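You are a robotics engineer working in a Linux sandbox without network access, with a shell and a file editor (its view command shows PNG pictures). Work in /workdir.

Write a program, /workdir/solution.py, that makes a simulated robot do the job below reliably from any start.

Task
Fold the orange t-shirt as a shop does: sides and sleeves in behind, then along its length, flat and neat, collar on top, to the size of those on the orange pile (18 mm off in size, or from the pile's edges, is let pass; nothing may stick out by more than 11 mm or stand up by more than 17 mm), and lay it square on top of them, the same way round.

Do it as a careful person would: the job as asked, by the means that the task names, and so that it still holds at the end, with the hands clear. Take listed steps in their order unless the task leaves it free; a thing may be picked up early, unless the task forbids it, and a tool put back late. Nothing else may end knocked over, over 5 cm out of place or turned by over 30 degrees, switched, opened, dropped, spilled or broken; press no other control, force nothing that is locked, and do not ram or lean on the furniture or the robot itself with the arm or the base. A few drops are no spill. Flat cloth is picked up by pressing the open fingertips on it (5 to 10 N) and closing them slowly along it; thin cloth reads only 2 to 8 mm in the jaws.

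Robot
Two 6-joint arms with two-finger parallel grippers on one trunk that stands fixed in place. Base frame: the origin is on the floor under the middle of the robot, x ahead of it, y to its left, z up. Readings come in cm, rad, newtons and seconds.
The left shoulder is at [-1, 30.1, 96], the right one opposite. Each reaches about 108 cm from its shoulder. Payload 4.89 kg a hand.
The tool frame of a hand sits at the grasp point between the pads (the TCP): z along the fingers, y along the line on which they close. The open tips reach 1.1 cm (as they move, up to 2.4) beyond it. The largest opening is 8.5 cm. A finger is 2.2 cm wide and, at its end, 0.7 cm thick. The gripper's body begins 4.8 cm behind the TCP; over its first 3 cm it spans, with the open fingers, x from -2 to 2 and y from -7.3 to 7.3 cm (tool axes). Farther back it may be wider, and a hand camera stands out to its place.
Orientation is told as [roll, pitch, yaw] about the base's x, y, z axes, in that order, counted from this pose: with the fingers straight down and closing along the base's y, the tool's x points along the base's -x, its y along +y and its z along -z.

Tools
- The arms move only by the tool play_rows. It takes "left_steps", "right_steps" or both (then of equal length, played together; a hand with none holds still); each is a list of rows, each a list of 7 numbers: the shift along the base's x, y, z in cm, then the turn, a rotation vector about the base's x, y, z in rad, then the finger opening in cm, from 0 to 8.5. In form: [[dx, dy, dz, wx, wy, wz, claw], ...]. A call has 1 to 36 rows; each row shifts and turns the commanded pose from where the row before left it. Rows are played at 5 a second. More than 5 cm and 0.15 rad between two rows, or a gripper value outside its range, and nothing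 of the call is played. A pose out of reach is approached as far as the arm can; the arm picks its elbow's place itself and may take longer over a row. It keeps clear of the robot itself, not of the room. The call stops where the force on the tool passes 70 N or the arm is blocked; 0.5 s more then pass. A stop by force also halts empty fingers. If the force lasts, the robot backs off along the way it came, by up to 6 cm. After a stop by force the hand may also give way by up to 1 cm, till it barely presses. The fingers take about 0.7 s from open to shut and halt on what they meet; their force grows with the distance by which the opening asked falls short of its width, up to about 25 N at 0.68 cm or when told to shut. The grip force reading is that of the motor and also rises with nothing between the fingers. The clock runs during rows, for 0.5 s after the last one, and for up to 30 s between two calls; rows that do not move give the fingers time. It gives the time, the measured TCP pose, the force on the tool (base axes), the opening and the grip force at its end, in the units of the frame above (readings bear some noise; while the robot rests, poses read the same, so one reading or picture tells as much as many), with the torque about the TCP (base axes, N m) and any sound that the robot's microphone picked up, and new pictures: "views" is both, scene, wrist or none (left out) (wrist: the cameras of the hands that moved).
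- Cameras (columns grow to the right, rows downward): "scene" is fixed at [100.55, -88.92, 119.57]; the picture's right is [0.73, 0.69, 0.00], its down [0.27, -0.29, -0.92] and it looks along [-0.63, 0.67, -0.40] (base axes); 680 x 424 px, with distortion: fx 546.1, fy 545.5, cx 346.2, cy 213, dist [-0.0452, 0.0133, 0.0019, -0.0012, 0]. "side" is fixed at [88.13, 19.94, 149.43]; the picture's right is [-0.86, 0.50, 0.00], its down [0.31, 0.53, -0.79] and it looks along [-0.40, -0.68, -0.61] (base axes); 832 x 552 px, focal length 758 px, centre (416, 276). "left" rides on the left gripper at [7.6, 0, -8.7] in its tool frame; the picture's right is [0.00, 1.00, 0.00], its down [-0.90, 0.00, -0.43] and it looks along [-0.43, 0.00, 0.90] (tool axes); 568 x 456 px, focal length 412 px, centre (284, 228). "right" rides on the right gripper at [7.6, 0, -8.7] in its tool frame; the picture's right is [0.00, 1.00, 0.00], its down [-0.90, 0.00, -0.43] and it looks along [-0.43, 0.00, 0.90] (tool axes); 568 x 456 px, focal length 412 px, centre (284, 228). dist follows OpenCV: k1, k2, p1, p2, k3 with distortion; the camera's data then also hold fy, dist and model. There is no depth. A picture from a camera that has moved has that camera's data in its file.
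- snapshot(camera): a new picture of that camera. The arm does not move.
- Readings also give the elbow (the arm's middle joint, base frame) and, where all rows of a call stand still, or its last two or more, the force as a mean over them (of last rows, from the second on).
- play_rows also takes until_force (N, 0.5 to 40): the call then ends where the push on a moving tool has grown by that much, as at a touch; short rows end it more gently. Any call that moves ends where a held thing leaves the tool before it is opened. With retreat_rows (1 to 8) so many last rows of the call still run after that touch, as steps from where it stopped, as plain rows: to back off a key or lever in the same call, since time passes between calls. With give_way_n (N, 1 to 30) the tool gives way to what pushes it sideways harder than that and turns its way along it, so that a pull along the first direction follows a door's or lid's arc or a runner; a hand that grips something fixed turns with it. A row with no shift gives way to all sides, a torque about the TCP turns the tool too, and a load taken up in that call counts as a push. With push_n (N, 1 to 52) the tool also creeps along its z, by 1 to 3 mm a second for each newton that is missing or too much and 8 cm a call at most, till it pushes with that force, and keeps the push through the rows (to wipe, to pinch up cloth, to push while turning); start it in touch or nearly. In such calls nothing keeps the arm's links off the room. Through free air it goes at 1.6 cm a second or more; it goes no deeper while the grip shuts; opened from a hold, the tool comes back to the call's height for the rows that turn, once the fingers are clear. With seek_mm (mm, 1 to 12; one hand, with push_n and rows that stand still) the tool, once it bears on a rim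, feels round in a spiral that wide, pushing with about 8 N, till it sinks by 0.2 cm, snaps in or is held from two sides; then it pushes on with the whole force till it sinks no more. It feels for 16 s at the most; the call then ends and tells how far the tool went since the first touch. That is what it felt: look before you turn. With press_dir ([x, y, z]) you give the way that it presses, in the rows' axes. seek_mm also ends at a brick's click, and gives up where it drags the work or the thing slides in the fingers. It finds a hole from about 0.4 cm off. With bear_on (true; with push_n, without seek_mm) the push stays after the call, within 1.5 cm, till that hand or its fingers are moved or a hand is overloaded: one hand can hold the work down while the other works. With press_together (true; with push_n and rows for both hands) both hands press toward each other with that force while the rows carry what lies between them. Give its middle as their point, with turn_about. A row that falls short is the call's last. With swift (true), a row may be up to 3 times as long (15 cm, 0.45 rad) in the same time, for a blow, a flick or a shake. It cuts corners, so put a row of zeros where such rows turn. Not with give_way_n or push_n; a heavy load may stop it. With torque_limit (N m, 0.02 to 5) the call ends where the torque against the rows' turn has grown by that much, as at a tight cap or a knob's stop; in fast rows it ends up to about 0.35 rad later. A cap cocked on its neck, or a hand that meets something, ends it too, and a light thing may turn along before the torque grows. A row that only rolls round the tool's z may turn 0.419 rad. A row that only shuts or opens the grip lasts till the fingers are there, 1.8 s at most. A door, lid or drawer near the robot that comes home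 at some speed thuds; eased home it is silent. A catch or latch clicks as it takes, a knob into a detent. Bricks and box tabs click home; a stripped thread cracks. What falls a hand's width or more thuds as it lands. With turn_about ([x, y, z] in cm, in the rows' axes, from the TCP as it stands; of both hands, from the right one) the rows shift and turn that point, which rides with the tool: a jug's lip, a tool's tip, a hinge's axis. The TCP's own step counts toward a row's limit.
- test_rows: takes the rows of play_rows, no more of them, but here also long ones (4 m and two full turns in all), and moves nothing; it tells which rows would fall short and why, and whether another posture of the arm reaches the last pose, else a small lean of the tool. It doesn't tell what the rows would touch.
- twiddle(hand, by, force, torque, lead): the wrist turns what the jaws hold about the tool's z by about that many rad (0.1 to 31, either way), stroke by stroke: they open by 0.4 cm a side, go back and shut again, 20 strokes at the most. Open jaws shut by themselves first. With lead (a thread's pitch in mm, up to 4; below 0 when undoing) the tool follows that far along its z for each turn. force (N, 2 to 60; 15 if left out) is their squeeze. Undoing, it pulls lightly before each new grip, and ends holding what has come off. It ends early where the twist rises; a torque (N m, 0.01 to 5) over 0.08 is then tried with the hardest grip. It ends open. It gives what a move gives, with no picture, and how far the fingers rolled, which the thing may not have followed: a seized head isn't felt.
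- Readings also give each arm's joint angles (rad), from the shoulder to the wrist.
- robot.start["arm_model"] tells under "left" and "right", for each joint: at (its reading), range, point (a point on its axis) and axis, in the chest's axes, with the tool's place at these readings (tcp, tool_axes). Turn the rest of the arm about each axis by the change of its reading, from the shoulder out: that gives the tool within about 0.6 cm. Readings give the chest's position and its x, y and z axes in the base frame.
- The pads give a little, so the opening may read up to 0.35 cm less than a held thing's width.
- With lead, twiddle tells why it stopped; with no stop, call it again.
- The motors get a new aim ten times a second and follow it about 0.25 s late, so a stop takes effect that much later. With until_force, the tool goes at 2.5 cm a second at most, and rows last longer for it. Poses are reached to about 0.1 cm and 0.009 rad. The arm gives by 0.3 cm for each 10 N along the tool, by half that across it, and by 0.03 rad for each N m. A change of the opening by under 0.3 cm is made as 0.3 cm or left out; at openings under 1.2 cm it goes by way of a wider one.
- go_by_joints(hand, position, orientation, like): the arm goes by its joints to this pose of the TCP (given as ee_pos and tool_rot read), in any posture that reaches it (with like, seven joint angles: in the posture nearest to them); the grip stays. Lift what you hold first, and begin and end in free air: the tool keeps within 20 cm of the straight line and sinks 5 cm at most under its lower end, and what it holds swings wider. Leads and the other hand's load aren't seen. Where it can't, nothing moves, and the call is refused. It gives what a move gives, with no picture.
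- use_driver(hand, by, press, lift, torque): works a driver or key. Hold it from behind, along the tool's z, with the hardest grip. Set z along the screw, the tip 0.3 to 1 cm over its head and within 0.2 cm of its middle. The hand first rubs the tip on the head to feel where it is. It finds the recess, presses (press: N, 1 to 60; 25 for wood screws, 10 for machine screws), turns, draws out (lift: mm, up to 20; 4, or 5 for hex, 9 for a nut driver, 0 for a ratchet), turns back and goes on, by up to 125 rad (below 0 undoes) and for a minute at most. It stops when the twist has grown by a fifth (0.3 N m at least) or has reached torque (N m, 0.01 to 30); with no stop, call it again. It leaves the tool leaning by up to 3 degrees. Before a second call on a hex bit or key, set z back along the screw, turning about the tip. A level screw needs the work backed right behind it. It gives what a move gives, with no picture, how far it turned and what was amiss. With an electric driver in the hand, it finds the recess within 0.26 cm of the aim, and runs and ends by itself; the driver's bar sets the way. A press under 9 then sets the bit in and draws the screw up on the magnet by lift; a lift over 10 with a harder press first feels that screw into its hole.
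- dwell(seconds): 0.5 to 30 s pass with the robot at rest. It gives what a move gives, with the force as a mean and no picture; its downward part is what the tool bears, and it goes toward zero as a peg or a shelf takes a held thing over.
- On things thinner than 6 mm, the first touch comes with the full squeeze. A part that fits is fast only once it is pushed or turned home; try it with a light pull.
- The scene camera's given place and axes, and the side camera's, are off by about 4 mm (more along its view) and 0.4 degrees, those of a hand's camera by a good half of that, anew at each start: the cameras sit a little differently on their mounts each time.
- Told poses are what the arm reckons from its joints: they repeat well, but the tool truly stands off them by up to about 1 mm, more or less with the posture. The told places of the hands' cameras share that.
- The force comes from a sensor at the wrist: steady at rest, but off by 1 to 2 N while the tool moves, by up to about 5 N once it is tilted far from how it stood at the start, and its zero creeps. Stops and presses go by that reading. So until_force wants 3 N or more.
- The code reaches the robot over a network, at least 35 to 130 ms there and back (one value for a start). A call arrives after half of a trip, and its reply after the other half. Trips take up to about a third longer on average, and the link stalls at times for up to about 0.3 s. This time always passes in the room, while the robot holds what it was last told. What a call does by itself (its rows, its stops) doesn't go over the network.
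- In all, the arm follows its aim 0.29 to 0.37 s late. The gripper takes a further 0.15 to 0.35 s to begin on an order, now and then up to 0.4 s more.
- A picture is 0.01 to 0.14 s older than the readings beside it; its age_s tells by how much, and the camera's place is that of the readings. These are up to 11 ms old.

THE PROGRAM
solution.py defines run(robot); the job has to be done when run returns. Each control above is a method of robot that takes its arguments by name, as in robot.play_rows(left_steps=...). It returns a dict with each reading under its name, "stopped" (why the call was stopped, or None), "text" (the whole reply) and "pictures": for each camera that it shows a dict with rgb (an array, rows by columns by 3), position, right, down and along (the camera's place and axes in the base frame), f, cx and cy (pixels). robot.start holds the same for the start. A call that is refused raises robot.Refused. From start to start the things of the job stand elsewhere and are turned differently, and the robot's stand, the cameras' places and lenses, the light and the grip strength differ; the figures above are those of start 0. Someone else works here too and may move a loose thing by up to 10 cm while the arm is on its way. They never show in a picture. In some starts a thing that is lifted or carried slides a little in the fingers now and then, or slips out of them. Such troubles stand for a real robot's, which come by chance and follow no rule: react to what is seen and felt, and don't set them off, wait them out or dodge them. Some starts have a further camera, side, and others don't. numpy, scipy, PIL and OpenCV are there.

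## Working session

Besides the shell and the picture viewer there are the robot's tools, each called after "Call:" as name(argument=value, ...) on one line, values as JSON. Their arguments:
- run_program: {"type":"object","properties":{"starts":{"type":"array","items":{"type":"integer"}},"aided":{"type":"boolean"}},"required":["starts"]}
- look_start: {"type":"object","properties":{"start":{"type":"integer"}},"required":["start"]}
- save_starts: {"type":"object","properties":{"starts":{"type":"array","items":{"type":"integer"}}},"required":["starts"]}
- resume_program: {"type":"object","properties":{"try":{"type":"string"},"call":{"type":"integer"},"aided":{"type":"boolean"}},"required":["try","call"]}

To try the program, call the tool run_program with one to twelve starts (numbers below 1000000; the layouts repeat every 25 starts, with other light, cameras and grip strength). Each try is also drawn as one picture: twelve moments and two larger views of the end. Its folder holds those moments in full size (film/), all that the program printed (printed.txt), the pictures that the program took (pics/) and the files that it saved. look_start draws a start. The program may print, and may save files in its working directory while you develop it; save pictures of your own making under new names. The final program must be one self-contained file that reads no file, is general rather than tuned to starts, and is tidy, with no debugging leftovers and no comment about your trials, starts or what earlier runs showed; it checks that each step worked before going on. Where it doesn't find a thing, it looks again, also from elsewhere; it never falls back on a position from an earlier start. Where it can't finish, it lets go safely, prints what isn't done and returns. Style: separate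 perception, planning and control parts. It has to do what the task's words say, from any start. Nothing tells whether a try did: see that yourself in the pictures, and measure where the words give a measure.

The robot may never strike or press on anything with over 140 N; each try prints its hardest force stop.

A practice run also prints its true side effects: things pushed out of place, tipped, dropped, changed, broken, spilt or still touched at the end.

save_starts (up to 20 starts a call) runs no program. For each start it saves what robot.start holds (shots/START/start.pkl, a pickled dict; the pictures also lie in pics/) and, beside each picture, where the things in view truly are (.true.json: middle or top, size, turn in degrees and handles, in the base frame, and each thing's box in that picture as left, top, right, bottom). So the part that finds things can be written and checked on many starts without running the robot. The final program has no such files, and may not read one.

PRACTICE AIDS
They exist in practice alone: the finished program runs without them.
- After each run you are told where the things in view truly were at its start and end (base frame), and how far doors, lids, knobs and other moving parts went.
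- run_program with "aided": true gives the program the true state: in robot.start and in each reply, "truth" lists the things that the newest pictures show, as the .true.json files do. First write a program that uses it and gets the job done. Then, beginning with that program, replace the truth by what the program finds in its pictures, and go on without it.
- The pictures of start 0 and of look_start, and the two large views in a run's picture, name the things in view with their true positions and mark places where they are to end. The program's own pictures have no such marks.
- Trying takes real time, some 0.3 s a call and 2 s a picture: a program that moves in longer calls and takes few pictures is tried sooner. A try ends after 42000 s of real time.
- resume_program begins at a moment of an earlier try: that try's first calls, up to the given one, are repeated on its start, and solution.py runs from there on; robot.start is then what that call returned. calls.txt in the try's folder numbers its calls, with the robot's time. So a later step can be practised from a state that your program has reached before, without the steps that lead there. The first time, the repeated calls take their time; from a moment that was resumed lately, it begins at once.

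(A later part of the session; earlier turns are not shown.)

```bash
cd /workdir && cat dev/c_control.py dev/d_job.py
```

```text
# ---------------------------------------------------------------- control
ROWS_PER_CALL, WIDE_OPEN, CLOSING_STEPS = 36, 8.5, 2


def tip_length(opening):
    """How far the fingertips reach beyond the TCP at an opening."""
    return TIP_LENGTH - (5.72 - np.sqrt(5.72 ** 2 - (opening / 2 - 0.49) ** 2))


def rows_through(poses, openings):
    """The rows that lead through poses given as (place of the shut fingertips, yaw, tilt)."""
    places = [tip - TIP_LENGTH * finger_direction(tilt) for tip, _, tilt in poses]
    turns = [attitude(yaw, tilt) for _, yaw, tilt in poses]
    return [[*(q - p), *(b * a.inv()).as_rotvec(), opening]
            for p, q, a, b, opening in zip(places, places[1:], turns, turns[1:], openings)]


class Arms:
    """Moves the two hands and keeps the newest readings."""

    def __init__(self, robot):
        self.robot = robot
        self.reading = dict(robot.start)
        self.grip = {h: 0.0 if self.reading[h + "_grip_force"] > 8 else min(self.opening(h), WIDE_OPEN) for h in HANDS}
        self.yaw = {h: self.reading[h + "_tool_rot"][2] for h in HANDS}

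    def position(self, hand):
        return np.array(self.reading[hand + "_ee_pos"], float)

    def turn(self, hand):
        return Rotation.from_euler("xyz", self.reading[hand + "_tool_rot"])

    def tip(self, hand):
        return self.position(hand) + TIP_LENGTH * self.turn(hand).apply(-UP)

    def force(self, hand):
        return np.array(self.reading[hand + "_contact_force"], float)

    def opening(self, hand):
        return float(self.reading[hand + "_opening"])

    def holds(self, hand):
        return self.grip[hand] == 0 and self.opening(hand) > 0.08

    def play(self, rows, **options):
        """Plays rows, given by hand; returns why they were stopped, or None."""
        count = len(next(iter(rows.values())))
        for first in range(0, count, ROWS_PER_CALL):
            steps = {h + "_steps": np.asarray(r, float)[first:first + ROWS_PER_CALL].tolist() for h, r in rows.items()}
            reply = self.robot.play_rows(**steps, **options)
            self.reading.update(reply)
            for hand in rows:
                self.grip[hand] = steps[hand + "_steps"][-1][6]
                self.yaw[hand] += wrap(self.present_yaw(hand) - self.yaw[hand] - np.sum(steps[hand + "_steps"], 0)[5]) \
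                    + np.sum(steps[hand + "_steps"], 0)[5]
            if reply["stopped"]:
                return reply["stopped"]
        return None

    def present_yaw(self, hand):
        _, _, z, w = self.turn(hand).as_quat()
        return 2 * np.arctan2(z, w)

    def present_tilt(self, hand):
        swing = (self.turn(hand) * attitude(-self.present_yaw(hand))).as_rotvec()
        return np.array([-swing[1], swing[0]])

    def rows_along(self, routes, speed):
        """Rows that take hands together through lists of (tip, yaw, tilt), easing in and out."""
        stops = {h: [[*self.tip(h), self.yaw[h], *self.present_tilt(h)]] for h in routes}
        for waypoint in zip(*routes.values()):
            tips = [tip for tip, _, _ in waypoint]
            for hand, (tip, yaw, tilt) in zip(routes, waypoint):
                stops[hand].append([*tip, yaw, *easy_tilt(hand, tip, tilt + splay(tip, tips))[0]])
        stops = {h: np.array(s) for h, s in stops.items()}
        legs = np.array([np.diff(s, axis=0) for s in stops.values()])
        spans = np.maximum(np.linalg.norm(legs[..., :3], axis=-1) / (speed / 5), np.linalg.norm(legs[..., 3:], axis=-1) / 0.135)
        marks = np.concatenate([[0], np.cumsum(spans.max(0) + 1e-3)])
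        pace = np.ones(int(np.ceil(marks[-1] + 1)))
        pace[[0, -1]] = 0.5
        times = np.concatenate([[0], np.cumsum(pace)]) * marks[-1] / pace.sum()
        rows = {}
        for hand, table in stops.items():
            states = np.transpose([np.interp(times, marks, column) for column in table.T])
            rows[hand] = rows_through([(s[:3], s[3], s[4:]) for s in states], itertools.repeat(self.grip[hand]))
        return rows

    def travel(self, routes, speed=22.0):
        """Follows routes to their ends."""
        for _ in range(3):
            stopped = self.play(self.rows_along(routes, speed))
            if stopped:
                raise Mishap(stopped)
            if max(distance(self.tip(h), route[-1][0]) for h, route in routes.items()) < 1.0:
                return
            routes = {h: route[-1:] for h, route in routes.items()}
        if max(distance(self.tip(h), route[-1][0]) for h, route in routes.items()) > 5.0:
            raise Mishap("a place is out of reach")

    def picture(self, hand):
        return self.robot.snapshot(camera=hand)["pictures"][hand]


class Hands:
    """The things that the hands do with cloth."""

    def __init__(self, arms, table_z):
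        self.arms, self.table_z = arms, table_z
        self.rest = {"left": np.array([44.0, max(arms.tip("left")[1], 20) + 18]), "right": np.array([44.0, arms.tip("right")[1] - 8])}

    def raised(self, hand, height=16.0):
        tip = self.arms.tip(hand)
        return at_height(tip, max(tip[2], self.table_z + height)), self.arms.yaw[hand], self.arms.present_tilt(hand)

    def make_way(self, hand):
        """Takes an idle hand out of the other's way."""
        self.arms.travel({hand: [self.raised(hand), (at_height(self.rest[hand], self.table_z + 42), 0.0, NO_TILT)]})

    def photograph(self, places, aim):
        """Pictures from hands held above places, turned toward a line x = aim; also tipped forward if aim is None."""
        routes = {}
        for hand, place in places.items():
            self.arms.grip[hand] = WIDE_OPEN
            tip = np.array(place, float)
            while True:
                pitch = 0.445 - np.arctan2(aim - tip[0] + 4, tip[2] + 12 - self.table_z)
                if reach_margin(hand, tip, np.array([-pitch, 0])) > 2.2 or tip[0] < 38:
                    break
                tip -= (1.0, 0.0, 0.2)
            routes[hand] = [self.raised(hand), (tip, 0.0, np.array([-pitch, 0]))]
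        self.arms.travel(routes)
        return [self.arms.picture(hand) for hand in places]

    def pinch_poses(self, hand, grasp, yaw, lean, openings):
        """The tool's (tip, yaw, tilt) at each opening while the pinning finger stays in its place."""
        poses = []
        for opening in openings:
            dip = np.array(grasp.sweep) * min(grasp.dip / max(opening, 0.9), 0.3)
            tilt = easy_tilt(hand, at_height(grasp.xy, self.table_z + 4), lean)[0] + dip
            closing = attitude(yaw, tilt).apply((0, 1, 0))
            sweep = closing * np.sign(closing[:2] @ grasp.sweep)
            tip = at_height(grasp.xy, self.table_z + grasp.thickness) - sweep * opening / 2
            poses.append((tip + finger_direction(tilt) * (TIP_LENGTH - tip_length(opening)), tilt, abs(closing[2]) * opening / 2))
        rise = max(self.table_z + 0.1 + poses[0][2] - poses[0][0][2] + TIP_LENGTH - tip_length(openings[0]), 0)
        return [(tip + rise * UP, yaw, tilt) for tip, tilt, _ in poses]

    def pinch(self, grasps, yaws, force=6.0):
        """Presses the open fingertips on the cloth and shuts them."""
        arms, routes, rows = self.arms, {}, {}
        for hand, grasp in grasps.items():
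            arms.grip[hand] = grasp.opening
            lean = splay(grasp.xy, [g.xy for g in grasps.values()])
            openings = [*np.linspace(grasp.opening, 1.4, CLOSING_STEPS + 1), 0, 0]
            poses = self.pinch_poses(hand, grasp, yaws[hand], lean, np.maximum(openings, grasp.thickness))
            tip, yaw, tilt = poses[0]
            routes[hand] = [(tip + height * UP, yaw, tilt - lean) for height in (14, 3, 0)]
            rows[hand] = rows_through(poses, openings[1:])
        arms.travel(routes)
        for _ in range(3):
            arms.play({h: [[0, 0, 0, 0, 0, 0, g.opening]] * 3 for h, g in grasps.items()}, push_n=force)
            if min(arms.force(hand)[2] for hand in grasps) > force / 2:
                break
        arms.play(rows)
        if not all(arms.holds(hand) for hand in grasps):
            raise EmptyPinch("a pinch caught nothing")

    def release(self, hands, stroke=NO_TILT, opening=3.2):
        """Opens, strokes the pinched edge down along `stroke` and rises."""
        push = at_height(stroke, 0)
        rows = [[0, 0, 0.02, 0, 0, 0, opening]] * 4 + [[*(push * k + UP * rise), 0, 0, 0, opening]
                                                       for k, rise in ((0.3, 0.05), (0.35, 0.05), (0.35, 0.3), (0.2, 1.5), (0, 3), (0, 4))]
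        self.arms.play({hand: rows for hand in hands})

    def put_down(self):
        """Lowers whatever is still held to the table and lets go."""
        arms = self.arms
        shut = [hand for hand in HANDS if arms.grip[hand] == 0]
        holding = [hand for hand in shut if arms.holds(hand) and arms.tip(hand)[2] > self.table_z + 12]
        if holding:
            arms.play(arms.rows_along({h: [(at_height(arms.tip(h), self.table_z + 10), arms.yaw[h], NO_TILT)] for h in holding}, 18))
        if shut:
            self.release(shut, opening=5.0)

    def stretch(self, across, most):
        """Parts the hands till the cloth between them is just taut, or to a gap of `most`; returns the gap."""
        arms = self.arms
        steps = int(np.ceil(most - distance(arms.tip("left"), arms.tip("right"))))
        if steps > 1:
            step = (most - distance(arms.tip("left"), arms.tip("right"))) / steps / 2
            if arms.play({h: [[*(SIDE[h] * step * across), 0, 0, 0, 0, 0]] * steps for h in HANDS}, until_force=3.5):
                return distance(arms.tip("left"), arms.tip("right")) - 1.5
        return most

    def hanging(self):
        pass

    def check_hold(self, hands):
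        if not all(self.arms.holds(hand) for hand in hands):
            raise Mishap("the shirt slipped out")

    def hang_and_lay(self, move):
        """Lifts the shirt till it hangs free, then draws it down onto the table or the pile."""
        arms, grasps, hang, lay = self.arms, move.grasps, move.hang, move.lay
        pair = len(grasps) == 2
        line = grasps["left"].xy - grasps["right"].xy if pair else lay.across
        swing, gap = wrap(angle_of(lay.across) - angle_of(line)), np.linalg.norm(line) - 0.5 if pair else 0.0
        turns = {h: swing + wrap(angle_of(-SIDE[h] * line) - angle_of(g.ridge)) if pair
                 else wrap(angle_of(-lay.drag) - angle_of(g.ridge), np.pi) for h, g in grasps.items()}
        yaws = choose_yaws(grasps, {h: (lay.end + SIDE[h] * lay.across * hang.gap / 2, turns[h]) for h in grasps})
        self.pinch(grasps, yaws, 6.0 + 4 * (max(g.thickness for g in grasps.values()) > 0.9))

        def stop(hand, middle, height, share=1.0):
            place = middle + SIDE[hand] * gap / 2 * heading(angle_of(line) + share * swing)
            return at_height(place, self.table_z + height), yaws[hand] + share * turns[hand], NO_TILT

        start, high = np.mean([g.xy for g in grasps.values()], 0), lay.level + hang.depth + 2
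        top = lay.end - (hang.depth + LAY_EXTRA) * lay.drag
        path = [(start, 3.0, 0), (start + 0.6 * (move.middle - start), 0.55 * high, 0),
                (move.middle + 0.2 * (top - move.middle), high, 0.25), (top, high, 1)]
        arms.travel({h: [stop(h, *point) for point in path] for h in grasps})
        self.check_hold(grasps)
        self.hanging()
        if pair:
            gap = self.stretch(lay.across, hang.gap)
        path = [(hang.depth + LAY_EXTRA, hang.depth + 2), *((LAY_EXTRA + k * hang.depth, 1 + k * hang.depth) for k in (0.75, 0.5, 0.25)),
                (LAY_EXTRA + 1, lay.height + 1.2), (0, lay.height)]
        arms.travel({h: [stop(h, lay.end - back * lay.drag, lay.level + height) for back, height in path] for h in grasps},
                    speed=19 if hang.depth > 30 else 12)
        self.check_hold(grasps)
        self.release(grasps, lay.stroke * lay.drag)

    def fold_over(self, fold):
        """Carries pinched edges in an arc to their targets."""
        grasps, targets = fold.grasps, fold.targets
        yaws = choose_yaws(grasps, {h: (targets[h], 0.0) for h in grasps})
        self.pinch(grasps, yaws)
        routes = {hand: [] for hand in grasps}
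        for (hand, grasp), angle in itertools.product(grasps.items(), np.linspace(0, np.pi, 9)[1:]):
            share, radius = (1 - np.cos(angle)) / 2, distance(grasp.xy, targets[hand]) / 2
            height = fold.height * share + fold.arc * radius * np.sin(angle)
            routes[hand].append((at_height(grasp.xy + share * (targets[hand] - grasp.xy), self.table_z + height), yaws[hand], NO_TILT))
        self.arms.travel(routes, speed=16)
        self.check_hold(grasps)
        self.release(grasps, fold.stroke * unit(sum(targets[h] - g.xy for h, g in grasps.items())))


# ---------------------------------------------------------------- the job
TABLE_Z, PILE_HEIGHT = 74.0, 4.1


class Job:
    def __init__(self, robot):
        self.arms = Arms(robot)
        self.hands = Hands(self.arms, TABLE_Z)
        self.table = self.pile = self.cloth = self.view = None

    def survey(self):
        lanes = {"left": max(self.arms.tip("left")[1], 20), "right": self.arms.tip("right")[1]}
        places = {hand: (42, y, TABLE_Z + 55) for hand, y in lanes.items()}
        pictures = self.hands.photograph(places, 48) + self.hands.photograph(places, 76)
        self.view = TopView(pictures, TABLE_Z + 0.5)
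        heap, pile = sorted(self.view.blobs(150)[:2], key=pile_likeness)
        near, far, left = table_bounds(self.view, points_of(heap).mean(0))
        near = near or 20.0
        self.table = Table(TABLE_Z, near, far or near + 70, left or lanes["left"] + 40)
        self.pile = box_round(pile)
        self.cloth = Cloth(self.view, heap)
        self.find_pile()

    def view_pile(self, height):
        x, y = self.pile.frame.origin
        pictures = self.hands.photograph({"right": (x - 2, y, TABLE_Z + 40)}, x)
        view = TopView(pictures, TABLE_Z + height)
        return view, min(view.blobs(150), key=lambda blob: distance(points_of(blob).mean(0), (x, y)))

    def find_pile(self):
        self.pile = folded_shirt_box(*self.view_pile(PILE_HEIGHT - 1))

    def look(self, middle, height=0.5):
        places = {hand: (middle[0] - 3, middle[1] + SIDE[hand] * 15, TABLE_Z + 48) for hand in HANDS}
        pictures = self.hands.photograph(places, middle[0] - 6) + self.hands.photograph(places, middle[0] + 10)
        self.view = TopView(pictures, TABLE_Z + height)
        self.view.orange &= self.pile.outside(MAP_XY) > 3
        self.cloth = Cloth(self.view, self.view.blobs()[0])
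        return self.cloth

    def perform(self, move, height=0.5):
        for hand in set(HANDS) - set(move.grasps):
            self.hands.make_way(hand)
        self.hands.hang_and_lay(move)
        self.look(move.outcome, height)

    def spread(self):
        """Takes the shirt up and lays it down again till it lies flat, face up."""
        moves = []
        for _ in range(12):
            cloth, table, pile = self.cloth, self.table, self.pile
            flat = cloth.flat_frame is not None
            if flat and cloth.face_up(cloth.drapes[0]):
                return
            if moves and moves[-1].name == "string":
                move = ends_move(cloth, table, pile) or string_move(cloth, table, pile, moves[-1].lay.end)
            else:
                move = corner_move(cloth, table, pile, [] if flat else [m.name for m in moves[-2:]]) or string_move(cloth, table, pile)
            try:
                self.perform(move)
                moves.append(move)
            except Mishap:
                self.hands.put_down()
                self.look(cloth.middle)
        raise Mishap("the shirt would not lie flat")

    def locate(self, up, low, high):
        frame = self.cloth.locate(up, low, high)
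        if self.cloth.match(frame, low, high) < 0.8:
            raise Mishap("a fold went wrong")
        return frame

    def fold_sides(self):
        """Folds both sides in behind; the shirt is left face down. Returns its frame."""
        move = crease_move(self.cloth, self.cloth.flat_frame, self.table, self.pile)
        self.perform(move, 0.7)
        up = move.lay.across * np.sign(-move.lay.across[0])
        half = FOLDED_SIZE[0] / 2
        sign = np.sign(move.lay.drag @ normal_of(up))
        frame = self.locate(up, *sorted((sign * half, -sign * np.inf)))
        self.hands.fold_over(side_fold(self.cloth, frame, -sign * half, self.table))
        self.look(frame.world(SHIRT_MIDDLE), 0.8)
        return self.locate(frame.up, -half, half)

    def fold_length(self, frame):
        self.hands.fold_over(length_fold(self.cloth, frame, self.table))
        self.look(frame.world((0, 35)), 1.2)
        return self.cloth.box(frame.up)
```

```bash
cd /workdir && cat dev/e10.py dev/x_debug.py; cat tools/stereo.py
```

```text
def scoop_move(cloth, package, goal, level, depth, flip, inset=2.0):
    frame, grasps = package.frame, {}
    for hand in HANDS:
        u = flip * SIDE[hand] * (package.size[0] / 2 - inset)
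        grasps[hand] = Grasp(frame.world((u, cloth.extent(frame, 1, 1, u, 0.4) - depth)), -flip * SIDE[hand] * frame.side, depth + 1.1, 1.0, -frame.up, 0.45)
    held = frame.local([g.xy for g in grasps.values()]).mean(0)[1]
    hang = Hang(distance(grasps["left"].xy, grasps["right"].xy), np.array([(0, 0), (0, held + package.size[1] / 2)]))
    return Move("transfer", grasps, frame.origin, hang, Lay(goal.world((0, held)), goal.up, goal.side, level=level))


def peek(tag, cams=('left', 'right', 'scene')):
    for c in cams:
        r = SPY.snapshot(camera=c)
        SPY.pk = SPY.__dict__.get('pk', 0) + 1
        cv2.imwrite(f'peek{SPY.pk:02d}_{tag}_{c}.jpg', np.ascontiguousarray(np.asarray(r['pictures'][c]['rgb'])[..., ::-1]))
    SPY.note('  PEEK', tag, [(t['centre'][:2], t['yaw']) for t in SPY.truth or [] if t['name'].startswith('folded')], {a: (SPY.shirt() or {}).get(a) for a in ('corners', 'top_z', 'neck')})


def unpinch(self, hands, way, opening, stroke, tag):
    arms = self.arms
    steps = int(np.ceil(opening / 1.4))
    arms.play({h: [[*at_height(way * opening / 2 / steps, 0), 0, 0, 0, opening * (i + 1) / steps] for i in range(steps)] for h in hands})
    routes = {h: [(arms.tip(h) + at_height(way * k * stroke, rise), arms.yaw[h], NO_TILT) for k, rise in ((0.8, 0.1), (1.0, 1.0), (1.1, 4), (1.1, 9))] for h in hands}
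    arms.travel(routes, speed=8)


def let_go(self, hands, way, opening, stroke):
    arms = self.arms
    arms.play({h: [[0, 0, 0, 0, 0, 0, opening * k] for k in (0.25, 0.5, 0.75, 1, 1)] for h in hands})
    arms.travel({h: [(arms.tip(h) + at_height(way * k * stroke, rise), arms.yaw[h], NO_TILT) for k, rise in ((0.5, 1.5), (1, 4), (1, 9))] for h in hands}, speed=10)


def fold_over2(self, fold, P):
    grasps, targets = fold.grasps, fold.targets
    SPY.step = 'fold'
    yaws = choose_yaws(grasps, {h: (targets[h], 0.0) for h in grasps})
    self.pinch(grasps, yaws, P['force'])
    routes = {h: [(at_height(g.xy + share * (targets[h] - g.xy), self.table_z + height), yaws[h], NO_TILT) for share, height in P['path']] for h, g in grasps.items()}
    if P['speed'] > 25: self.arms.play({h: r + [[0] * 7] for h, r in self.arms.rows_along(routes, P['speed']).items()}, swift=True)
    else: self.arms.travel(routes, speed=P['speed'])
    self.check_hold(grasps)
    way = unit(sum(targets[h] - g.xy for h, g in grasps.items()))
    if P['astroke']:
        unpinch(self, grasps, way, P['aopen'], P['astroke'], 'A')
    else:
        let_go(self, grasps, way, 7.0, 1.0)


def transfer(self, move, P):
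    arms, grasps, hang, lay = self.arms, move.grasps, move.hang, move.lay
    SPY.step = 'transfer'
    line = grasps["left"].xy - grasps["right"].xy
    swing, gap = wrap(angle_of(lay.across) - angle_of(line)), np.linalg.norm(line)
    turns = {h: swing + wrap(angle_of(-SIDE[h] * line) - angle_of(g.ridge)) for h, g in grasps.items()}
    yaws = choose_yaws(grasps, {h: (lay.end + SIDE[h] * lay.across * hang.gap / 2, turns[h]) for h in grasps})
    self.pinch(grasps, yaws, 10.0)
    

    def stop(hand, middle, height, share=1.0):
        place = middle + SIDE[hand] * gap / 2 * heading(angle_of(line) + share * swing)
        return at_height(place, self.table_z + height), yaws[hand] + share * turns[hand], NO_TILT

    start, d = np.mean([g.xy for g in grasps.values()], 0), hang.depth
    high = lay.level + d + 3
    back = unit(move.middle - start)
    top = lay.end - (d - P['inside']) * lay.drag
    path = [(start + back * d * (1 - np.cos(a)) * 0.9, 0.5 + d * np.sin(a), 0) for a in (0.15, 0.5, 0.9, 1.3)] + [(start + back * d * 0.9, high, 0), (top, high, 1)]
    arms.travel({h: [stop(h, *point) for point in path] for h in grasps}, speed=16)
    self.check_hold(grasps)
    peek('hang', ('scene',))
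    e = 2 / P['power']
    path = [(top + (d - P['inside']) * np.sin(a) ** e * lay.drag, lay.level + P['h'] + (d - P['h']) * max(np.cos(a), 0) ** e) for a in np.linspace(0, np.pi / 2, 9)]
    arms.travel({h: [stop(h, *point) for point in path] for h in grasps}, speed=12)
    peek('laid', ('scene',))
    arms.play({h: [[0, 0, 0, 0, 0, 0, P['open'] * k] for k in (0.25, 0.5, 0.75, 1, 1)] for h in grasps})
    peek('Topen', ('scene',))
    arms.travel({h: [(arms.tip(h) + at_height(lay.drag * k * P['stroke'], rise), arms.yaw[h], NO_TILT) for k, rise in ((0.5, 1.5), (1, 4), (1, 9))] for h in grasps}, speed=8)
    peek('done', ('scene',))


LOW = [(0.02, 2.5), (0.12, 5), (0.3, 7), (0.5, 7), (0.75, 5), (0.92, 3.2), (1, 2.2)]
HIGH = [(0.02, 3), (0.15, 10), (0.35, 14.5), (0.55, 15), (0.75, 12), (0.92, 6), (1, 2.4)]
BASE = dict(B=False, path=LOW, dip=0.0, force=6.0, astroke=3.0, aopen=3.2, over=0.7, depth=4.4, inside=0.8, ahead=0.5, power=1.25, h=2.2, open=8.0, stroke=1.0)
def boxy(H): return [(0.02, 2.5), (0.12, .63 * H), (0.3, .95 * H), (0.5, H), (0.8, H), (0.92, .84 * H), (0.98, .5 * H), (1, 2.2)]
def ell(k): return [((1 - np.cos(a)) / 2, 2.1 * (1 - np.cos(a)) / 2 + k * 19.7 * np.sin(a)) for a in np.linspace(0, np.pi, 9)[1:]]
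BASE.update(speed=16, only=True)
VARIANTS = {27: dict(path=boxy(9.5)), 28: dict(path=ell(0.5)), 29: dict(path=boxy(8)), 30: dict(path=boxy(11), speed=24), 31: dict(path=ell(0.6), speed=55), 32: dict(path=ell(0.5), speed=24)}


def stereo_pile(j):
    x, y = j.pile.frame.origin
    for dy in (-7, 7):
        j.hands.photograph({"right": (x - 2, y + dy, TABLE_Z + 40)}, x)


def run(robot):
    global CLOSING_STEPS
    import os
    j = Job(spy(robot)); note = SPY.note
    number = int(os.path.basename(os.getcwd()).split('_')[0].replace('m', '0'))
    P = {**BASE, **VARIANTS.get(number, VARIANTS[min(VARIANTS)])}
    note('variant', P)
    j.table = Table(74.0, 25.75, 96.75, 64.5); j.pile = Box(Frame((58.72, -34.51), heading(np.radians(-21.8))), np.array([20.84, 23.44]))
    j.hands.rest = {'left': np.array([44., 50]), 'right': np.array([44., -40])}
    SPY.step = 'strip'
    j.look(np.array([62., 17.6]), 0.8)
    half = FOLDED_SIZE[0] / 2
    frame = j.locate(heading(np.radians(125.4)), -half, half)
    try:
        sense = 1 if P['B'] else -1
        fold = (length_fold if P['B'] else collar_fold)(j.cloth, frame, j.table)
        fold.targets = {h: t + sense * P['over'] * frame.up for h, t in fold.targets.items()}
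        for g in fold.grasps.values(): g.dip = P['dip']
        CLOSING_STEPS = 3 if P['dip'] else 2
        fold_over2(j.hands, fold, P)
        j.look(frame.world((0, 35 if P['B'] else 12)), 1.2)
        package = j.cloth.box(sense * frame.up)
        report_box(j.cloth, package)
        t = SPY.shirt()
        if t: note('  in package: neck', package.frame.local(t['neck'][:2]).round(1), 'own', package.frame.local(np.array(t['own_corners'])[:, :2]).round(1).tolist(), 'centre in strip', frame.local(package.frame.origin).round(1))
        if P['only']: return
        CLOSING_STEPS = 3
        transfer(j.hands, scoop_move(j.cloth, package, Frame(j.pile.frame.world((0, P['ahead'])), j.pile.frame.up), PILE_HEIGHT, P['depth'], -sense), P)
        show_pile(j); stereo_pile(j)
    except Mishap as m:
        print('gave up', m)


import time


class Spy:
    """Development wrapper: logs every call."""
    def __init__(s, robot):
        s.r = robot; s.start = robot.start; s.t0 = time.time(); s.n = 0; s.truth = robot.start.get('truth'); s.Refused = robot.Refused; s.k = 0
        s.f = open('log.txt', 'w')
    def note(s, *a):
        print(*a, file=s.f, flush=True)
    def __getattr__(s, name):
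        def call(**k):
            res = getattr(s.r, name)(**k); s.n += 1
            if res.get('truth'): s.truth = res['truth']
            if name == 'snapshot': s.note(f"#{s.n} snap {k['camera']}")
            elif name == 'test_rows': s.note(f"#{s.n} test", res['text'][:200])
            elif 'clock' in res:
                hs = [h for h in HANDS if h + '_steps' in k] or HANDS
                opts = {a: b for a, b in k.items() if not a.endswith('_steps')}
                s.note(f"#{s.n} [{time.time()-s.t0:.0f}s] t={res['clock']} n={len(k.get(hs[0]+'_steps',[]))}", opts or '', res['stopped'] or '',
                       *[f"{h[0].upper()}{np.round(res[h+'_ee_pos'],1).tolist()} {np.round(res[h+'_tool_rot'],2).tolist()} F{res[h+'_contact_force']} o{res[h+'_opening']} g{res[h+'_grip_force']}".replace(', ', ',') for h in hs],
                       *[l for l in res['text'].split('\n') if 'short' in l or 'sound' in l])
            return res
        return call
    def shirt(s):
        return next((t for t in s.truth or [] if t['name'] == 'orange t-shirt'), None)
    def show(s, view, name, marks=(), lines=(), mask=None):
        im = np.ascontiguousarray(view.rgb[..., ::-1])
        s.k += 1
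        cv2.imwrite(f'raw{s.k:02d}_{name}.png', im)
        t = s.shirt()
        if t:
            for p, l in zip(t['own_corners'] + [t['neck']], ['H', 'h', 'S', 's', 'N']):
                cv2.circle(im, s.px(p), 2, (255, 0, 0), -1); cv2.putText(im, l, s.px(p), 0, .45, (255, 0, 0), 1)
            s.note('  truth', s.k, name, {a: t[a] for a in ('own_corners', 'neck', 'top_z', 'lies_open', 'corners')})
        s.last = (f'top{s.k:02d}_{name}.png', im)
        s.add(marks, lines)
    def px(s, p):
        return tuple(int(round(float(c))) for c in xy_to_cell(np.asarray(p)[:2])[::-1])
    def add(s, marks=(), lines=(), colour=(255, 255, 0)):
        name, im = s.last
        for p in marks: cv2.circle(im, s.px(p), 4, (0, 255, 0), 1)
        for l in lines: cv2.polylines(im, [np.array([s.px(p) for p in l])], False, colour, 1)
        cv2.imwrite(name, im)


def dense(P, n=12):
    return np.vstack([a + (b - a) * np.linspace(0, 1, n)[:, None] for a, b in zip(P, np.roll(P, -1, 0))])


def spy(robot):
    global SPY
    SPY = Spy(robot); SPY.step = 'survey'

    def hook(cls, name, before=None, after=None):
        old = getattr(cls, name)
        def new(self, *a, **k):
            if before: before(self, *a, **k)
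            r = old(self, *a, **k)
            if after: after(self, r, *a, **k)
            return r
        setattr(cls, name, new)

    def looked(j, r, *a, **k):
        flat, cr = j.cloth.drapes; d = flat if flat.match > cr[0].match - .02 else cr[0]
        SPY.show(j.view, SPY.step, lines=[d.place(dense(OUTLINE))] if SPY.step not in ('fold', 'survey', 'string', 'crease', 'turnover', 'transfer', 'strip') else [])
        SPY.note('  LOOK', SPY.k, SPY.step, 'flat', round(flat.match, 3), 'creased', round(cr[0].match, 3), 'area', round(j.cloth.mask.sum() * CELL ** 2), 'face_up', j.cloth.face_up(d), 'FLAT' if j.cloth.flat_frame else '')

    def moving(h, move):
        SPY.step = move.name
        SPY.note('MOVE', move.name, 'end', move.lay.end.round(1), 'drag', move.lay.drag.round(2), 'cost', round(move.lay.cost, 1))

    def folding(h, fold):
        grasps, targets = fold.grasps, fold.targets
        SPY.step = 'fold'; SPY.note('FOLD', {n: (g.xy.round(1), targets[n].round(1)) for n, g in grasps.items()}); SPY.add(list(targets.values()))

    def pinching(h, grasps, *a, **k):
        if hasattr(SPY, 'last'):
            SPY.add(lines=[np.array([g.xy + normal_of(g.ridge) * g.opening / 2, g.xy - normal_of(g.ridge) * g.opening / 2, g.xy, g.xy + g.ridge]) - np.array(g.sweep) * g.opening / 2 for g in grasps.values()], colour=(0, 255, 0))

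    def located(j, f, up, low, high):
        c = j.cloth
        SPY.note('  LOCATE', f.origin.round(1), round(np.degrees(angle_of(f.up)), 1), 'match', round(c.match(f, low, high), 3))
        for sg in (1, -1): SPY.note('    side', sg, c.profile(f, 0, sg, range(2, 45, 4)).round(1).tolist())
        for sg in (1, -1): SPY.note('    end', sg, c.profile(f, 1, sg, range(-9, 10, 3)).round(1).tolist())
        SPY.add(lines=[f.world(np.clip(dense(OUTLINE), (low, -9), (high, 99)))])

    hook(Hands, 'hanging', after=lambda h, r: SPY.step in ('transfer', 'turnover') and SPY.snapshot(camera='scene'))
    hook(Job, 'locate', after=located)
    hook(Job, 'look', after=looked); hook(Job, 'survey', after=looked)
    hook(Hands, 'hang_and_lay', before=moving); hook(Hands, 'fold_over', before=folding); hook(Hands, 'pinch', before=pinching)
    return SPY


def report_box(c, b):
    f = b.frame
    SPY.note('  BOX', f.origin.round(1), round(np.degrees(angle_of(f.up)), 1), b.size.round(1))
    for sg in (1, -1): SPY.note('    side', sg, c.profile(f, 0, sg, range(-10, 11, 2)).round(1).tolist())
    for sg in (1, -1): SPY.note('    end', sg, c.profile(f, 1, sg, range(-9, 10, 3)).round(1).tolist())



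def show_pile(j):
    pile = j.pile
    j.hands.make_way('left')
    v, m = j.view_pile(PILE_HEIGHT + 1)
    SPY.show(v, 'placed', lines=[pile.frame.world(np.array([(1, 1), (1, -1), (-1, -1), (-1, 1), (1, 1)]) * pile.size / 2)])
    report_box(Cloth(v, m), pile)
    t = SPY.shirt()
    if t: SPY.note('  true corners in pile frame', pile.frame.local(np.array(t['corners'])[:, :2]).round(1).tolist(), 'neck', pile.frame.local(t['neck'][:2]).round(1), t['neck'][2], 'top', t['top_z'])
    SPY.snapshot(camera='scene')
    if 'side' in SPY.start['pictures']: SPY.snapshot(camera='side')
import sys,glob; sys.path.insert(0,'tools')
from vz import *
from scipy import ndimage
def heights(pics,centre,z0,z1,half=18,cell=0.1,win=0.6):
    g=np.arange(-half,half,cell); X,Y=np.meshgrid(centre[0]-g,centre[1]-g,indexing='ij'); zs=np.arange(z0,z1,0.1)
    greys=[]
    for p in pics:
        a=np.log(p['rgb'].astype(np.float32)[...,:2].sum(2)+10); greys.append(cv2.GaussianBlur(a,(0,0),.5)-cv2.GaussianBlur(a,(0,0),3))
    sc=[]
    for z in zs:
        L=[cv2.remap(a,(project(p,np.dstack([X,Y,np.full_like(X,z)]))-.5).astype(np.float32),None,cv2.INTER_LINEAR) for a,p in zip(greys,pics)]
        B=lambda a:cv2.GaussianBlur(a,(0,0),win/cell)
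        L=[a/np.sqrt(cv2.GaussianBlur(a*a,(0,0),4)+1e-6) for a in L]
        s=sum(L); n=len(L); sc.append((B(s*s)/B(sum(a*a for a in L))-1)/(n-1))
    sc=np.array(sc); H=zs[sc.argmax(0)]
    rgb=cv2.remap(pics[0]['rgb'],(project(pics[0],np.dstack([X,Y,ndimage.median_filter(H,9)]))-.5).astype(np.float32),None,cv2.INTER_LINEAR)
    return H,sc.max(0),rgb
def paint(H,z0,z1): return cv2.applyColorMap(np.clip((H-z0)/(z1-z0)*255,0,255).astype(np.uint8),cv2.COLORMAP_TURBO)[...,::-1]
if __name__=='__main__':
    ims=[]
    for d in sys.argv[1:]:
        fs=[f for f in sorted(glob.glob(d+'/pics/*.png')) if 'left' in f or 'right' in f]
        pics=[load(f) for f in fs]; pics=[p for p in pics if p['position'][2]>128]
        for sel,c in ((pics[-8:-4] if len(pics)>=8 else [],(62,17)),(pics[-4:],(69,7.5))):
            if not sel: continue
            H,q,rgb=heights(sel,c,73,79.5,half=19 if c[0]>65 else 28); print(d,len(sel),np.median(q))
            ims+=[cv2.resize(a,(380,380)) for a in (rgb,paint(H,74,78.5))]
    save('view/m.jpg',tile(ims,4))
```

```bash
cd /workdir && cat tools/mock.py tools/vz.py tools/st3.py tools/layouts.py tools/policy_test.py tools/tops.py; cat /tmp/t10.py; ls runs; python3 tools/layouts.py
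```

```text
"""Kinematic stand-in for the robot; the table picture follows what the job means to do."""
import sys,os,pickle,time; sys.path.insert(0,'/workdir')
import numpy as np, cv2
from scipy.spatial.transform import Rotation as R
import solution as S
L={0:((76,-80),-77,46,20),1:((59,-34.4),-112,25.75,65.5),3:((57,-37.2),-99,30.75,55),4:((49.4,-38.6),-85,20.5,59.75),6:((82.6,-29.9),-84,46,68),7:((50.9,-16),-117,21,75),8:((41.6,-20.6),-92,20.75,69.75),12:((80.7,-10.3),-65,46,80),17:((64.8,-41.2),-113,35.5,59.75),21:((65.4,-46),-98,35,55),9:((65.1,-18.1),-109,30,73)}
class Refused(Exception): pass
class Mock:
    Refused=Refused
    def __init__(s,k):
        s.c,s.yaw,s.near,s.left=L[k]
        s.p={'left':np.array([53.,s.left-42,101]),'right':np.array([56.,s.left-85,105])}; s.R={h:R.identity() for h in s.p}; s.o={h:8.5 for h in s.p}
        s.clock=0; s.start=s.reply(); s.start['pictures']={}; s.worst=0
        s.base=np.full((*S.MAP_SHAPE,3),60,np.uint8); s.fill(s.base,[(s.near,s.left),(s.near+72,s.left),(s.near+72,s.left-130),(s.near,s.left-130)],(200,190,175))
        f=S.Frame(s.c,S.heading(np.radians(s.yaw+90))); s.fill(s.base,f.world(np.array([(1,1),(1,-1),(-1,-1),(-1,1)])*(10.3,11.6)),(200,90,30))
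        for r in (4,5,6): cv2.polylines(s.base,[s.px(f.world((0,11.6)+r*S.heading(np.linspace(np.pi,2*np.pi,20))))],False,(150,60,20),1)
        s.show(S.Frame((s.near+32,s.c[1]+36),(1,0)).world([(0,13),(6,3),(12,0),(5,-5),(0,-11),(-5,-3),(-11,2),(-4,5)]))
    def px(s,P): return np.stack(S.xy_to_cell(P)[::-1],-1).round().astype(np.int32)
    def fill(s,im,P,c): cv2.fillPoly(im,[s.px(P)],c)
    def show(s,P,crown=None):
        s.im=s.base.copy(); s.fill(s.im,P,(200,90,30))
        if crown is not None: s.fill(s.im,crown+np.array([(4,4),(4,-4),(-4,-4),(-4,4)]),(210,200,190))
    def reply(s):
        d={'stopped':None,'text':'every row is in reach','clock':round(s.clock,1),'pictures':{}}
        for h in s.p:
            d.update({h+'_ee_pos':s.p[h].tolist(),h+'_tool_rot':s.R[h].as_euler('xyz').tolist(),h+'_contact_force':[0,0,6*(s.p[h][2]<83)],h+'_opening':max(s.o[h],.3),h+'_grip_force':40 if s.o[h]==0 else 0})
        return d
    def play_rows(s,left_steps=None,right_steps=None,**k):
        if left_steps and right_steps: assert len(left_steps)==len(right_steps)
        for h,rows in (('left',left_steps),('right',right_steps)):
            if not rows: continue
            assert 1<=len(rows)<=36
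            for r in rows:
                assert np.linalg.norm(r[:3])<=5 and np.linalg.norm(r[3:6])<=.15 and 0<=r[6]<=8.5,r
                s.p[h]=s.p[h]+r[:3]; s.R[h]=R.from_rotvec(r[3:6])*s.R[h]; s.o[h]=r[6]
            n=len(rows)
        s.clock+=n/5+.6
        d=s.reply()
        if 'until_force' in k and any(r and r[0][2]<0 for r in (left_steps,right_steps)):
            for h,rows in (('left',left_steps),('right',right_steps)):
                if rows and s.p[h][2]<76.4: s.p[h][2]=76.4; d=s.reply(); d['stopped']='touch'
        return d
    def test_rows(s,**k): return {'text':'every row is in reach','stopped':None}
    def dwell(s,**k): return s.reply()
    def snapshot(s,camera):
        d=s.reply()
        if camera in s.p:
            A=s.R[camera].as_matrix()@np.diag([-1,1,-1]); c=dict(position=s.p[camera]+A@[7.6,0,-8.7],right=A@[0,1,0],down=A@[-.903,0,-.43],along=A@[-.43,0,.903],f=412.,cx=284.,cy=228.)
            v,u=np.indices((456,568)); ray=c['along']+((u+.5-284)/412)[...,None]*c['right']+((v+.5-228)/412)[...,None]*c['down']
            z=77 if s.p[camera][2]<118 and camera=='right' else 74.6
            P=c['position']+ray*((z-c['position'][2])/ray[...,2])[...,None]; r,cc=S.xy_to_cell(P[...,:2])
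            c['rgb']=cv2.remap(s.im,cc.astype(np.float32),r.astype(np.float32),cv2.INTER_LINEAR); d['pictures']={camera:c}
        return d
k=int(sys.argv[1]); m=Mock(k); O=S.OUTLINE; st={}
lay0,fold0=S.Hands.hang_and_lay,S.Hands.fold_over
def dense(P,n=12): return np.vstack([a+(b-a)*np.linspace(0,1,n)[:,None] for a,b in zip(P,np.roll(P,-1,0))])
def lay(h,mv):
    lay0(h,mv); l=mv.lay
    if mv.name=='string': m.show(S.Frame(l.end,-l.drag).world([(0,-2),(9,30),(0,50),(-9,30)]))
    elif mv.name in('ends','cuffs','side'): m.show(S.Frame(l.end-34*l.drag,l.drag).world(np.clip(dense(O),(-99,0),(99,34))))
    elif mv.name=='hem': f=S.Frame(l.end+2*l.drag,-l.drag); m.show(f.world(O),f.world(S.PRINT_MIDDLE))
    elif mv.name=='crease':
        up=l.across*np.sign(-l.across[0]); sg=np.sign(l.drag@S.normal_of(up)); st['f']=f=S.Frame(l.end-22*up-10.4*l.drag,up); st['n']=0
        m.show(f.world(np.clip(dense(O),(-99 if sg>0 else -10.4,0),(10.4 if sg>0 else 99,99))))
    else: m.show(S.Frame(l.end-8.7*l.drag,l.drag).world(np.array([(1,1),(1,-1),(-1,-1),(-1,1)])*(10.4,11.9)))
def fold(h,fd):
    fold0(h,fd); m.show(st['f'].world(np.clip(dense(O),(-10.4,22.6*min(st['n'],1)),(10.4,99))*((1,-1) if fd.arc<.5 else 1)+((0,45) if fd.arc<.5 else 0))); st['n']+=1
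S.Hands.hang_and_lay,S.Hands.fold_over=lay,fold
os.makedirs(f'/tmp/mock/m_start{k}',exist_ok=True); os.chdir(f'/tmp/mock/m_start{k}'); os.system('rm -f *')
t=time.time(); S.run(m); print('ok',k,round(m.clock),round(time.time()-t))
import json, numpy as np, cv2, glob, os, sys
def load(path):
    base=path[:-4] if path.endswith('.png') else path
    j=base+'.json'
    if not os.path.exists(j):
        j=os.path.join(os.path.dirname(base),'000_'+base.split('_')[-1]+'.json')
    c=json.load(open(j)); c={k:(np.array(v) if isinstance(v,list) else v) for k,v in c.items()}
    c['rgb']=cv2.imread(base+'.png')[...,::-1].copy(); return c
def project(c,P):
    d=np.asarray(P,float)-c['position']; z=d@c['along']; x=d@c['right']/z; y=d@c['down']/z
    if 'dist' in c:
        k1,k2,p1,p2,k3=c['dist']; r2=np.minimum(x*x+y*y,2); k=1+k1*r2+k2*r2*r2
        x,y=x*k+2*p1*x*y+p2*(r2+2*x*x),y*k+p1*(r2+2*y*y)+2*p2*x*y
    return np.stack([np.where(z>0,c['f']*x+c['cx'],-1e3),c.get('fy',c['f'])*y+c['cy']],-1)
def ortho(c,z=74,xr=(20,130),yr=(-110,90),ppc=5):
    X,Y=np.meshgrid(xr[1]-np.arange(int((xr[1]-xr[0])*ppc))/ppc,yr[1]-np.arange(int((yr[1]-yr[0])*ppc))/ppc,indexing='ij')
    uv=project(c,np.stack([X,Y,np.full_like(X,z)],-1)).astype(np.float32)
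    return cv2.remap(c['rgb'],uv[...,0],uv[...,1],cv2.INTER_LINEAR)
def grid(im,xr,yr,ppc,step=10):
    im=im.copy(); ov=im.copy()
    for x in range(int(np.ceil(xr[0]/step))*step,int(xr[1])+1,step):
        r=int(round((xr[1]-x)*ppc)); cv2.line(ov,(0,r),(im.shape[1],r),(0,255,255),1); cv2.putText(im,str(x),(0,r-2),0,.4,(0,255,255),1);cv2.putText(ov,str(x),(0,r-2),0,.4,(0,255,255),1)
    for y in range(int(np.ceil(yr[0]/step))*step,int(yr[1])+1,step):
        r=int(round((yr[1]-y)*ppc)); cv2.line(ov,(r,0),(r,im.shape[0]),(0,255,255),1); cv2.putText(im,str(y),(r+2,12),0,.4,(0,255,255),1);cv2.putText(ov,str(y),(r+2,12),0,.4,(0,255,255),1)
    return cv2.addWeighted(im,.75,ov,.25,0)
def save(p,im): cv2.imwrite(p,np.ascontiguousarray(im[...,::-1]))
def tile(ims,cols,h=None):
    if h: ims=[cv2.resize(i,(int(i.shape[1]*h/i.shape[0]),h),interpolation=cv2.INTER_AREA) for i in ims]
    rows=[]
    for i in range(0,len(ims),cols):
        r=ims[i:i+cols]; H=max(a.shape[0] for a in r)
        rows.append(np.hstack([np.pad(a,((0,H-a.shape[0]),(0,2),(0,0))) for a in r]))
    W=max(r.shape[1] for r in rows)
    return np.vstack([np.pad(r,((0,2),(0,W-r.shape[1]),(0,0))) for r in rows])
def label(im,t):
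    im=np.ascontiguousarray(im); cv2.putText(im,t,(4,im.shape[0]-8),0,.7,(0,0,0),4); cv2.putText(im,t,(4,im.shape[0]-8),0,.7,(255,255,0),1); return im
if __name__=='__main__':
    run=sys.argv[1]; cols=int(sys.argv[2]); h=int(sys.argv[3]); pats=sys.argv[4:] or ['*']
    fs=sorted(set(f for p in pats for f in glob.glob(f'{run}/pics/{p}.png')))
    fs=[f for f in fs if not os.path.basename(f).startswith('000')]
    save('view/m.jpg',tile([label(cv2.imread(f)[...,::-1],os.path.basename(f)[:-4]) for f in fs],cols,h))
import sys,glob,re; sys.path.insert(0,'tools')
from stereo import *
ims=[]
for d in sys.argv[1:]:
    fs=[f for f in sorted(glob.glob(d+'/pics/*.png')) if 'left' in f or 'right' in f]
    pics=[load(f) for f in fs]; log=open(d+'/log.txt').read(); tag=d.split('/')[-1][:3]
    c=[np.array(x.split(),float) for x in re.findall(r'BOX \[([^\]]*)\]',log)]
    H,q,rgb=heights([p for p in pics if p['position'][2]>128][-4:][::-1],c[0],73,80,half=17)
    r,g=rgb[...,0].astype(int),rgb[...,1].astype(int); m=cv2.erode((r-g>.2*(r+g)).astype(np.uint8),np.ones((9,9)))>0; m&=q>.3
    print(d,np.percentile(H[m]-74,[50,90,99,99.8]).round(1))
    ims+=[label(cv2.resize(a,(260,260),interpolation=cv2.INTER_AREA),tag) for a in (rgb,paint(H,74,78.5))]
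save('view/s.jpg',tile(ims,6))
import json,glob,pickle,numpy as np,sys,cv2
sys.path.insert(0,'tools'); from vz import *
out={}
for s in range(25):
    seen={}
    for f in glob.glob(f'shots/{s}/**/*.true.json',recursive=True):
        t=json.load(open(f)); t=t if isinstance(t,list) else t.get('things',t)
        for o in t: seen[o['name']+str(round(o.get('centre',[0,0,0])[2]))]=o
    if s==1:
        for o in seen.values(): print({k:v for k,v in o.items() if k!='box'})
    P=[o for n,o in seen.items() if 'folded' in n and 'orange' in n]; H=[o for n,o in seen.items() if n.startswith('orange t')]
    print(s,'heap',H[0]['centre'][:2],'pile',[(o['centre'],[v for k,v in o.items() if 'yaw' in k or 'turn' in k]) for o in P])
import sys,glob,time,re,os; sys.path.insert(0,'tools'); sys.path.insert(0,'.')
from vz import tile,label,save
from solution import *
L={0:((76,-80),-77,46,20),1:((59,-34.4),-112,25.75,65.5),3:((57,-37.2),-99,30.75,55),4:((49.4,-38.6),-85,20.5,59.75),6:((82.6,-29.9),-84,46,68),7:((50.9,-16),-117,21,75),8:((41.6,-20.6),-92,20.75,69.75),12:((80.7,-10.3),-65,46,80),17:((64.8,-41.2),-113,35.5,59.75)}
def load(f):
    log=open(os.path.dirname(f)+'/log.txt').read() if os.path.exists(os.path.dirname(f)+'/log.txt') else ''
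    m=re.search(r'near=\D*\d*\(?([\d.]+)\)?, far=\D*\d*\(([\d.]+)\), left=\D*\d*\(([\d.]+)\)\) pile \[ *([-\d.]+) +([-\d.]+) *\] ([-\d.]+)',log)
    if m: near,far,left,x,y,yaw=map(float,m.groups()); c=(x,y)
    else: c,yaw,near,left=L[int(f.split('start')[1].split('/')[0])%25]
    pile=Box(Frame(c,heading(np.radians(yaw+90))),np.array([21.,24])); table=Table(74,near,near+72,left)
    rgb=cv2.imread(f)[...,::-1].copy(); v=TopView.__new__(TopView); v.rgb=rgb; v.seen=rgb.any(2); v.orange=orange(rgb)&(pile.outside(MAP_XY)>3); v.pale=v.seen&(rgb[...,2]>.6*rgb[...,0])
    return v,Cloth(v,v.blobs()[0]),table,pile
px=lambda p:np.stack(xy_to_cell(p)[::-1],-1).round().astype(np.int32)
def draw(im,grasps):
    for h,g in grasps.items():
        P=np.array([g.xy+normal_of(g.ridge)*g.opening/2,g.xy-normal_of(g.ridge)*g.opening/2,g.xy,g.xy+g.ridge])-np.array(g.sweep)*g.opening/2
        cv2.polylines(im,[px(P)],False,(0,255,0) if h=='left' else (0,0,255),2)
if __name__=='__main__':
  ims=[]
  for f in sys.argv[1:]:
    v,c,table,pile=load(f); t=time.time(); fl=c.flat_frame
    mv=crease_move(c,fl,table,pile) if fl is not None and c.face_up(c.drapes[0]) else corner_move(c,table,pile) or string_move(c,table,pile)
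    im=cv2.imread(f.replace('raw','top'))[...,::-1].copy(); draw(im,mv.grasps)
    o=mv.hang.outline; cv2.polylines(im,[px(mv.lay.end+o[:,:1]*mv.lay.across-o[:,1:]*mv.lay.drag)],True,(255,255,255),1)
    print(f,round(time.time()-t,1),'flat' if fl is not None else '',mv.name,round(mv.lay.cost,1),'print',round(len(c.print_points)*CELL**2),c.face_up(c.drapes[1][0]))
    cc=px(c.middle); im=np.pad(im,((200,200),(200,200),(0,0)))[cc[1]+40:cc[1]+360,cc[0]+40:cc[0]+360]
    ims.append(label(im,f[5:].replace('_start','/').replace('/raw',' ')[:-4]+' '+mv.name))
  save('view/m.jpg',tile(ims,6,300))
import sys; sys.path.insert(0,'tools')
from vz import *
# usage: tops.py pattern cols height runs...
pat,cols,h=sys.argv[1],int(sys.argv[2]),int(sys.argv[3]); ims=[]
for r in sys.argv[4:]:
    fs=sorted(f for p in pat.split(',') for f in glob.glob(f'{r}/{p}.png'))
    row=[]
    for f in fs:
        im=cv2.imread(f)[...,::-1]
        if im.shape[:2]==(448,832):
            r_,g_=im[...,0].astype(int),im[...,1].astype(int); m=(r_-g_>0.25*(r_+g_))&(r_>40)
            n,lab,st,ce=cv2.connectedComponentsWithStats(m.astype(np.uint8))
            ok=[i for i in range(1,n) if st[i,4]>2500]
            c=int(min(ce[i,0] for i in ok)) if ok else 400
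            c=int(np.clip(c-170,0,832-340)); im=im[80:440,c:c+340]
        row.append(label(im,os.path.basename(r.rstrip('/')).split('_')[1][5:]+' '+os.path.basename(f)[3:-4]))
    ims+=row
    if len(sys.argv)>5 and len(fs)>1: ims+=[np.zeros((360,340,3),np.uint8)]*(-len(row)%cols)
save('view/m.jpg',tile(ims,cols,h))
import sys,re
src=open('/tmp/mock10.py').read()
src=src.replace("os.makedirs(f'/tmp/mock","st['f']=S.Frame((75.8,-1.5),S.heading(np.radians(125.4))); st['n']=1; m.show(st['f'].world(np.clip(dense(O),(-10.4,0),(10.4,99))))\nos.makedirs(f'/tmp/mock")
exec(src)
000_startM
002_start1
004_start3
005_start0
005_start1
005_start12
005_start17
005_start2
005_start21
005_start25
005_start4
005_start5
005_start6
005_start7
005_start8
006_start0
006_start1
006_start17
006_start3
006_start4
006_start8
007_start1
008_start1
009_start4
010_start0
010_start1
010_start17
010_start3
010_start4
010_start8
011_start26
011_start28
011_start29
011_start33
011_start42
011_start50
012_start26
013_start26
014_start26
015_start26
016_start26
017_start26
018_start26
019_start26
020_start26
021_start26
022_start26
023_start26
024_start26
025_start26
026_start26
027_start26
028_start26
029_start26
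030_start26
031_start26
032_start26
0 heap [75.2, -42.0] pile []
{'name': 'orange t-shirt', 'centre': [61.3, 6.3, 77.5], 'corners': [[53.4, 16.3, 74.4], [58.6, -4.7, 74.3], [68.8, -3.2, 74.7], [66.4, 14.0, 75.2]], 'top_z': 86.8, 'own_corners': [[53.9, 9.4, 74.2], [61.6, 8.5, 74.1], [59.4, -3.6, 74.1], [58.1, 15.2, 74.3]], 'lies_open': 0.17, 'neck': [68.2, -1.8, 74.2]}
{'name': 'folded orange t-shirt', 'centre': [59.0, -34.4, 77.1], 'size': [21.5, 24.4, 2.1], 'yaw': -112.0, 'tilt': 0, 'foot_top_z': [76.1, 78.1]}
{'name': 'folded orange t-shirt', 'centre': [60.0, -34.1, 75.0], 'size': [21.5, 24.4, 2.1], 'yaw': -115.0, 'tilt': 0, 'foot_top_z': [73.8, 76.2]}
1 heap [61.3, 6.3] pile [([59.0, -34.4, 77.1], [-112.0]), ([60.0, -34.1, 75.0], [-115.0])]
2 heap [52.3, 17.0] pile [([55.5, -30.7, 77.1], [-73.0]), ([56.5, -29.4, 75.0], [-75.0])]
3 heap [63.6, -10.3] pile [([57.2, -37.0, 77.1], [-99.0]), ([58.2, -37.4, 75.0], [-101.0])]
4 heap [57.4, -4.6] pile [([49.4, -38.6, 77.1], [-85.0]), ([50.7, -37.8, 75.0], [-88.0])]
5 heap [53.8, 8.0] pile [([49.9, -28.7, 77.1], [-80.0]), ([51.1, -27.5, 75.0], [-83.0])]
6 heap [77.6, 9.6] pile [([82.6, -29.9, 77.1], [-84.0]), ([83.8, -29.0, 75.0], [-87.0])]
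7 heap [52.0, 10.2] pile [([50.9, -16.0, 77.1], [-117.0]), ([51.9, -15.5, 75.0], [-120.0])]
8 heap [53.0, 13.8] pile [([41.6, -20.6, 77.1], [-92.0]), ([42.5, -20.5, 75.0], [-95.0])]
9 heap [61.1, 13.0] pile [([65.1, -18.1, 77.1], [-109.0]), ([66.1, -18.0, 75.0], [-111.0])]
10 heap [60.8, 2.9] pile [([58.0, -24.1, 77.1], [-68.0]), ([58.8, -23.1, 75.0], [-70.0])]
11 heap [63.2, 9.9] pile [([56.5, -23.6, 77.1], [-93.0]), ([57.4, -23.6, 75.0], [-95.0])]
12 heap [78.1, 22.9] pile [([80.7, -10.3, 77.1], [-65.0]), ([81.5, -9.4, 75.0], [-67.0])]
13 heap [60.9, -5.1] pile [([56.1, -29.5, 77.1], [-100.0]), ([57.1, -29.9, 75.0], [-103.0])]
14 heap [58.5, -2.4] pile [([52.0, -32.1, 77.1], [-61.0]), ([52.6, -31.3, 75.0], [-64.0])]
15 heap [55.7, -5.2] pile [([50.7, -39.7, 77.1], [-87.0]), ([51.8, -39.1, 75.0], [-89.0])]
16 heap [70.0, 2.9] pile [([55.4, -34.8, 77.1], [-109.0]), ([56.4, -34.6, 75.0], [-112.0])]
17 heap [61.2, -3.1] pile [([64.8, -41.2, 77.1], [-113.0]), ([65.8, -40.8, 75.0], [-115.0])]
18 heap [62.1, 1.6] pile [([52.2, -33.2, 77.1], [-75.0]), ([53.2, -31.9, 75.0], [-77.0])]
19 heap [54.4, -9.5] pile [([48.5, -36.8, 77.1], [-90.0]), ([49.4, -36.5, 75.0], [-93.0])]
20 heap [62.0, -2.5] pile [([58.0, -30.3, 77.1], [-106.0]), ([58.9, -30.4, 75.0], [-109.0])]
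21 heap [64.3, -7.8] pile [([65.4, -46.0, 77.1], [-98.0]), ([66.3, -46.4, 75.0], [-100.0])]
22 heap [59.7, -5.4] pile [([62.5, -41.4, 77.1], [-109.0]), ([63.5, -41.3, 75.0], [-112.0])]
23 heap [66.6, -14.4] pile [([64.7, -45.4, 77.1], [-71.0]), ([65.6, -44.2, 75.0], [-74.0])]
24 heap [52.2, 9.2] pile [([46.7, -22.4, 77.1], [-98.0]), ([47.6, -22.8, 75.0], [-100.0])]
```

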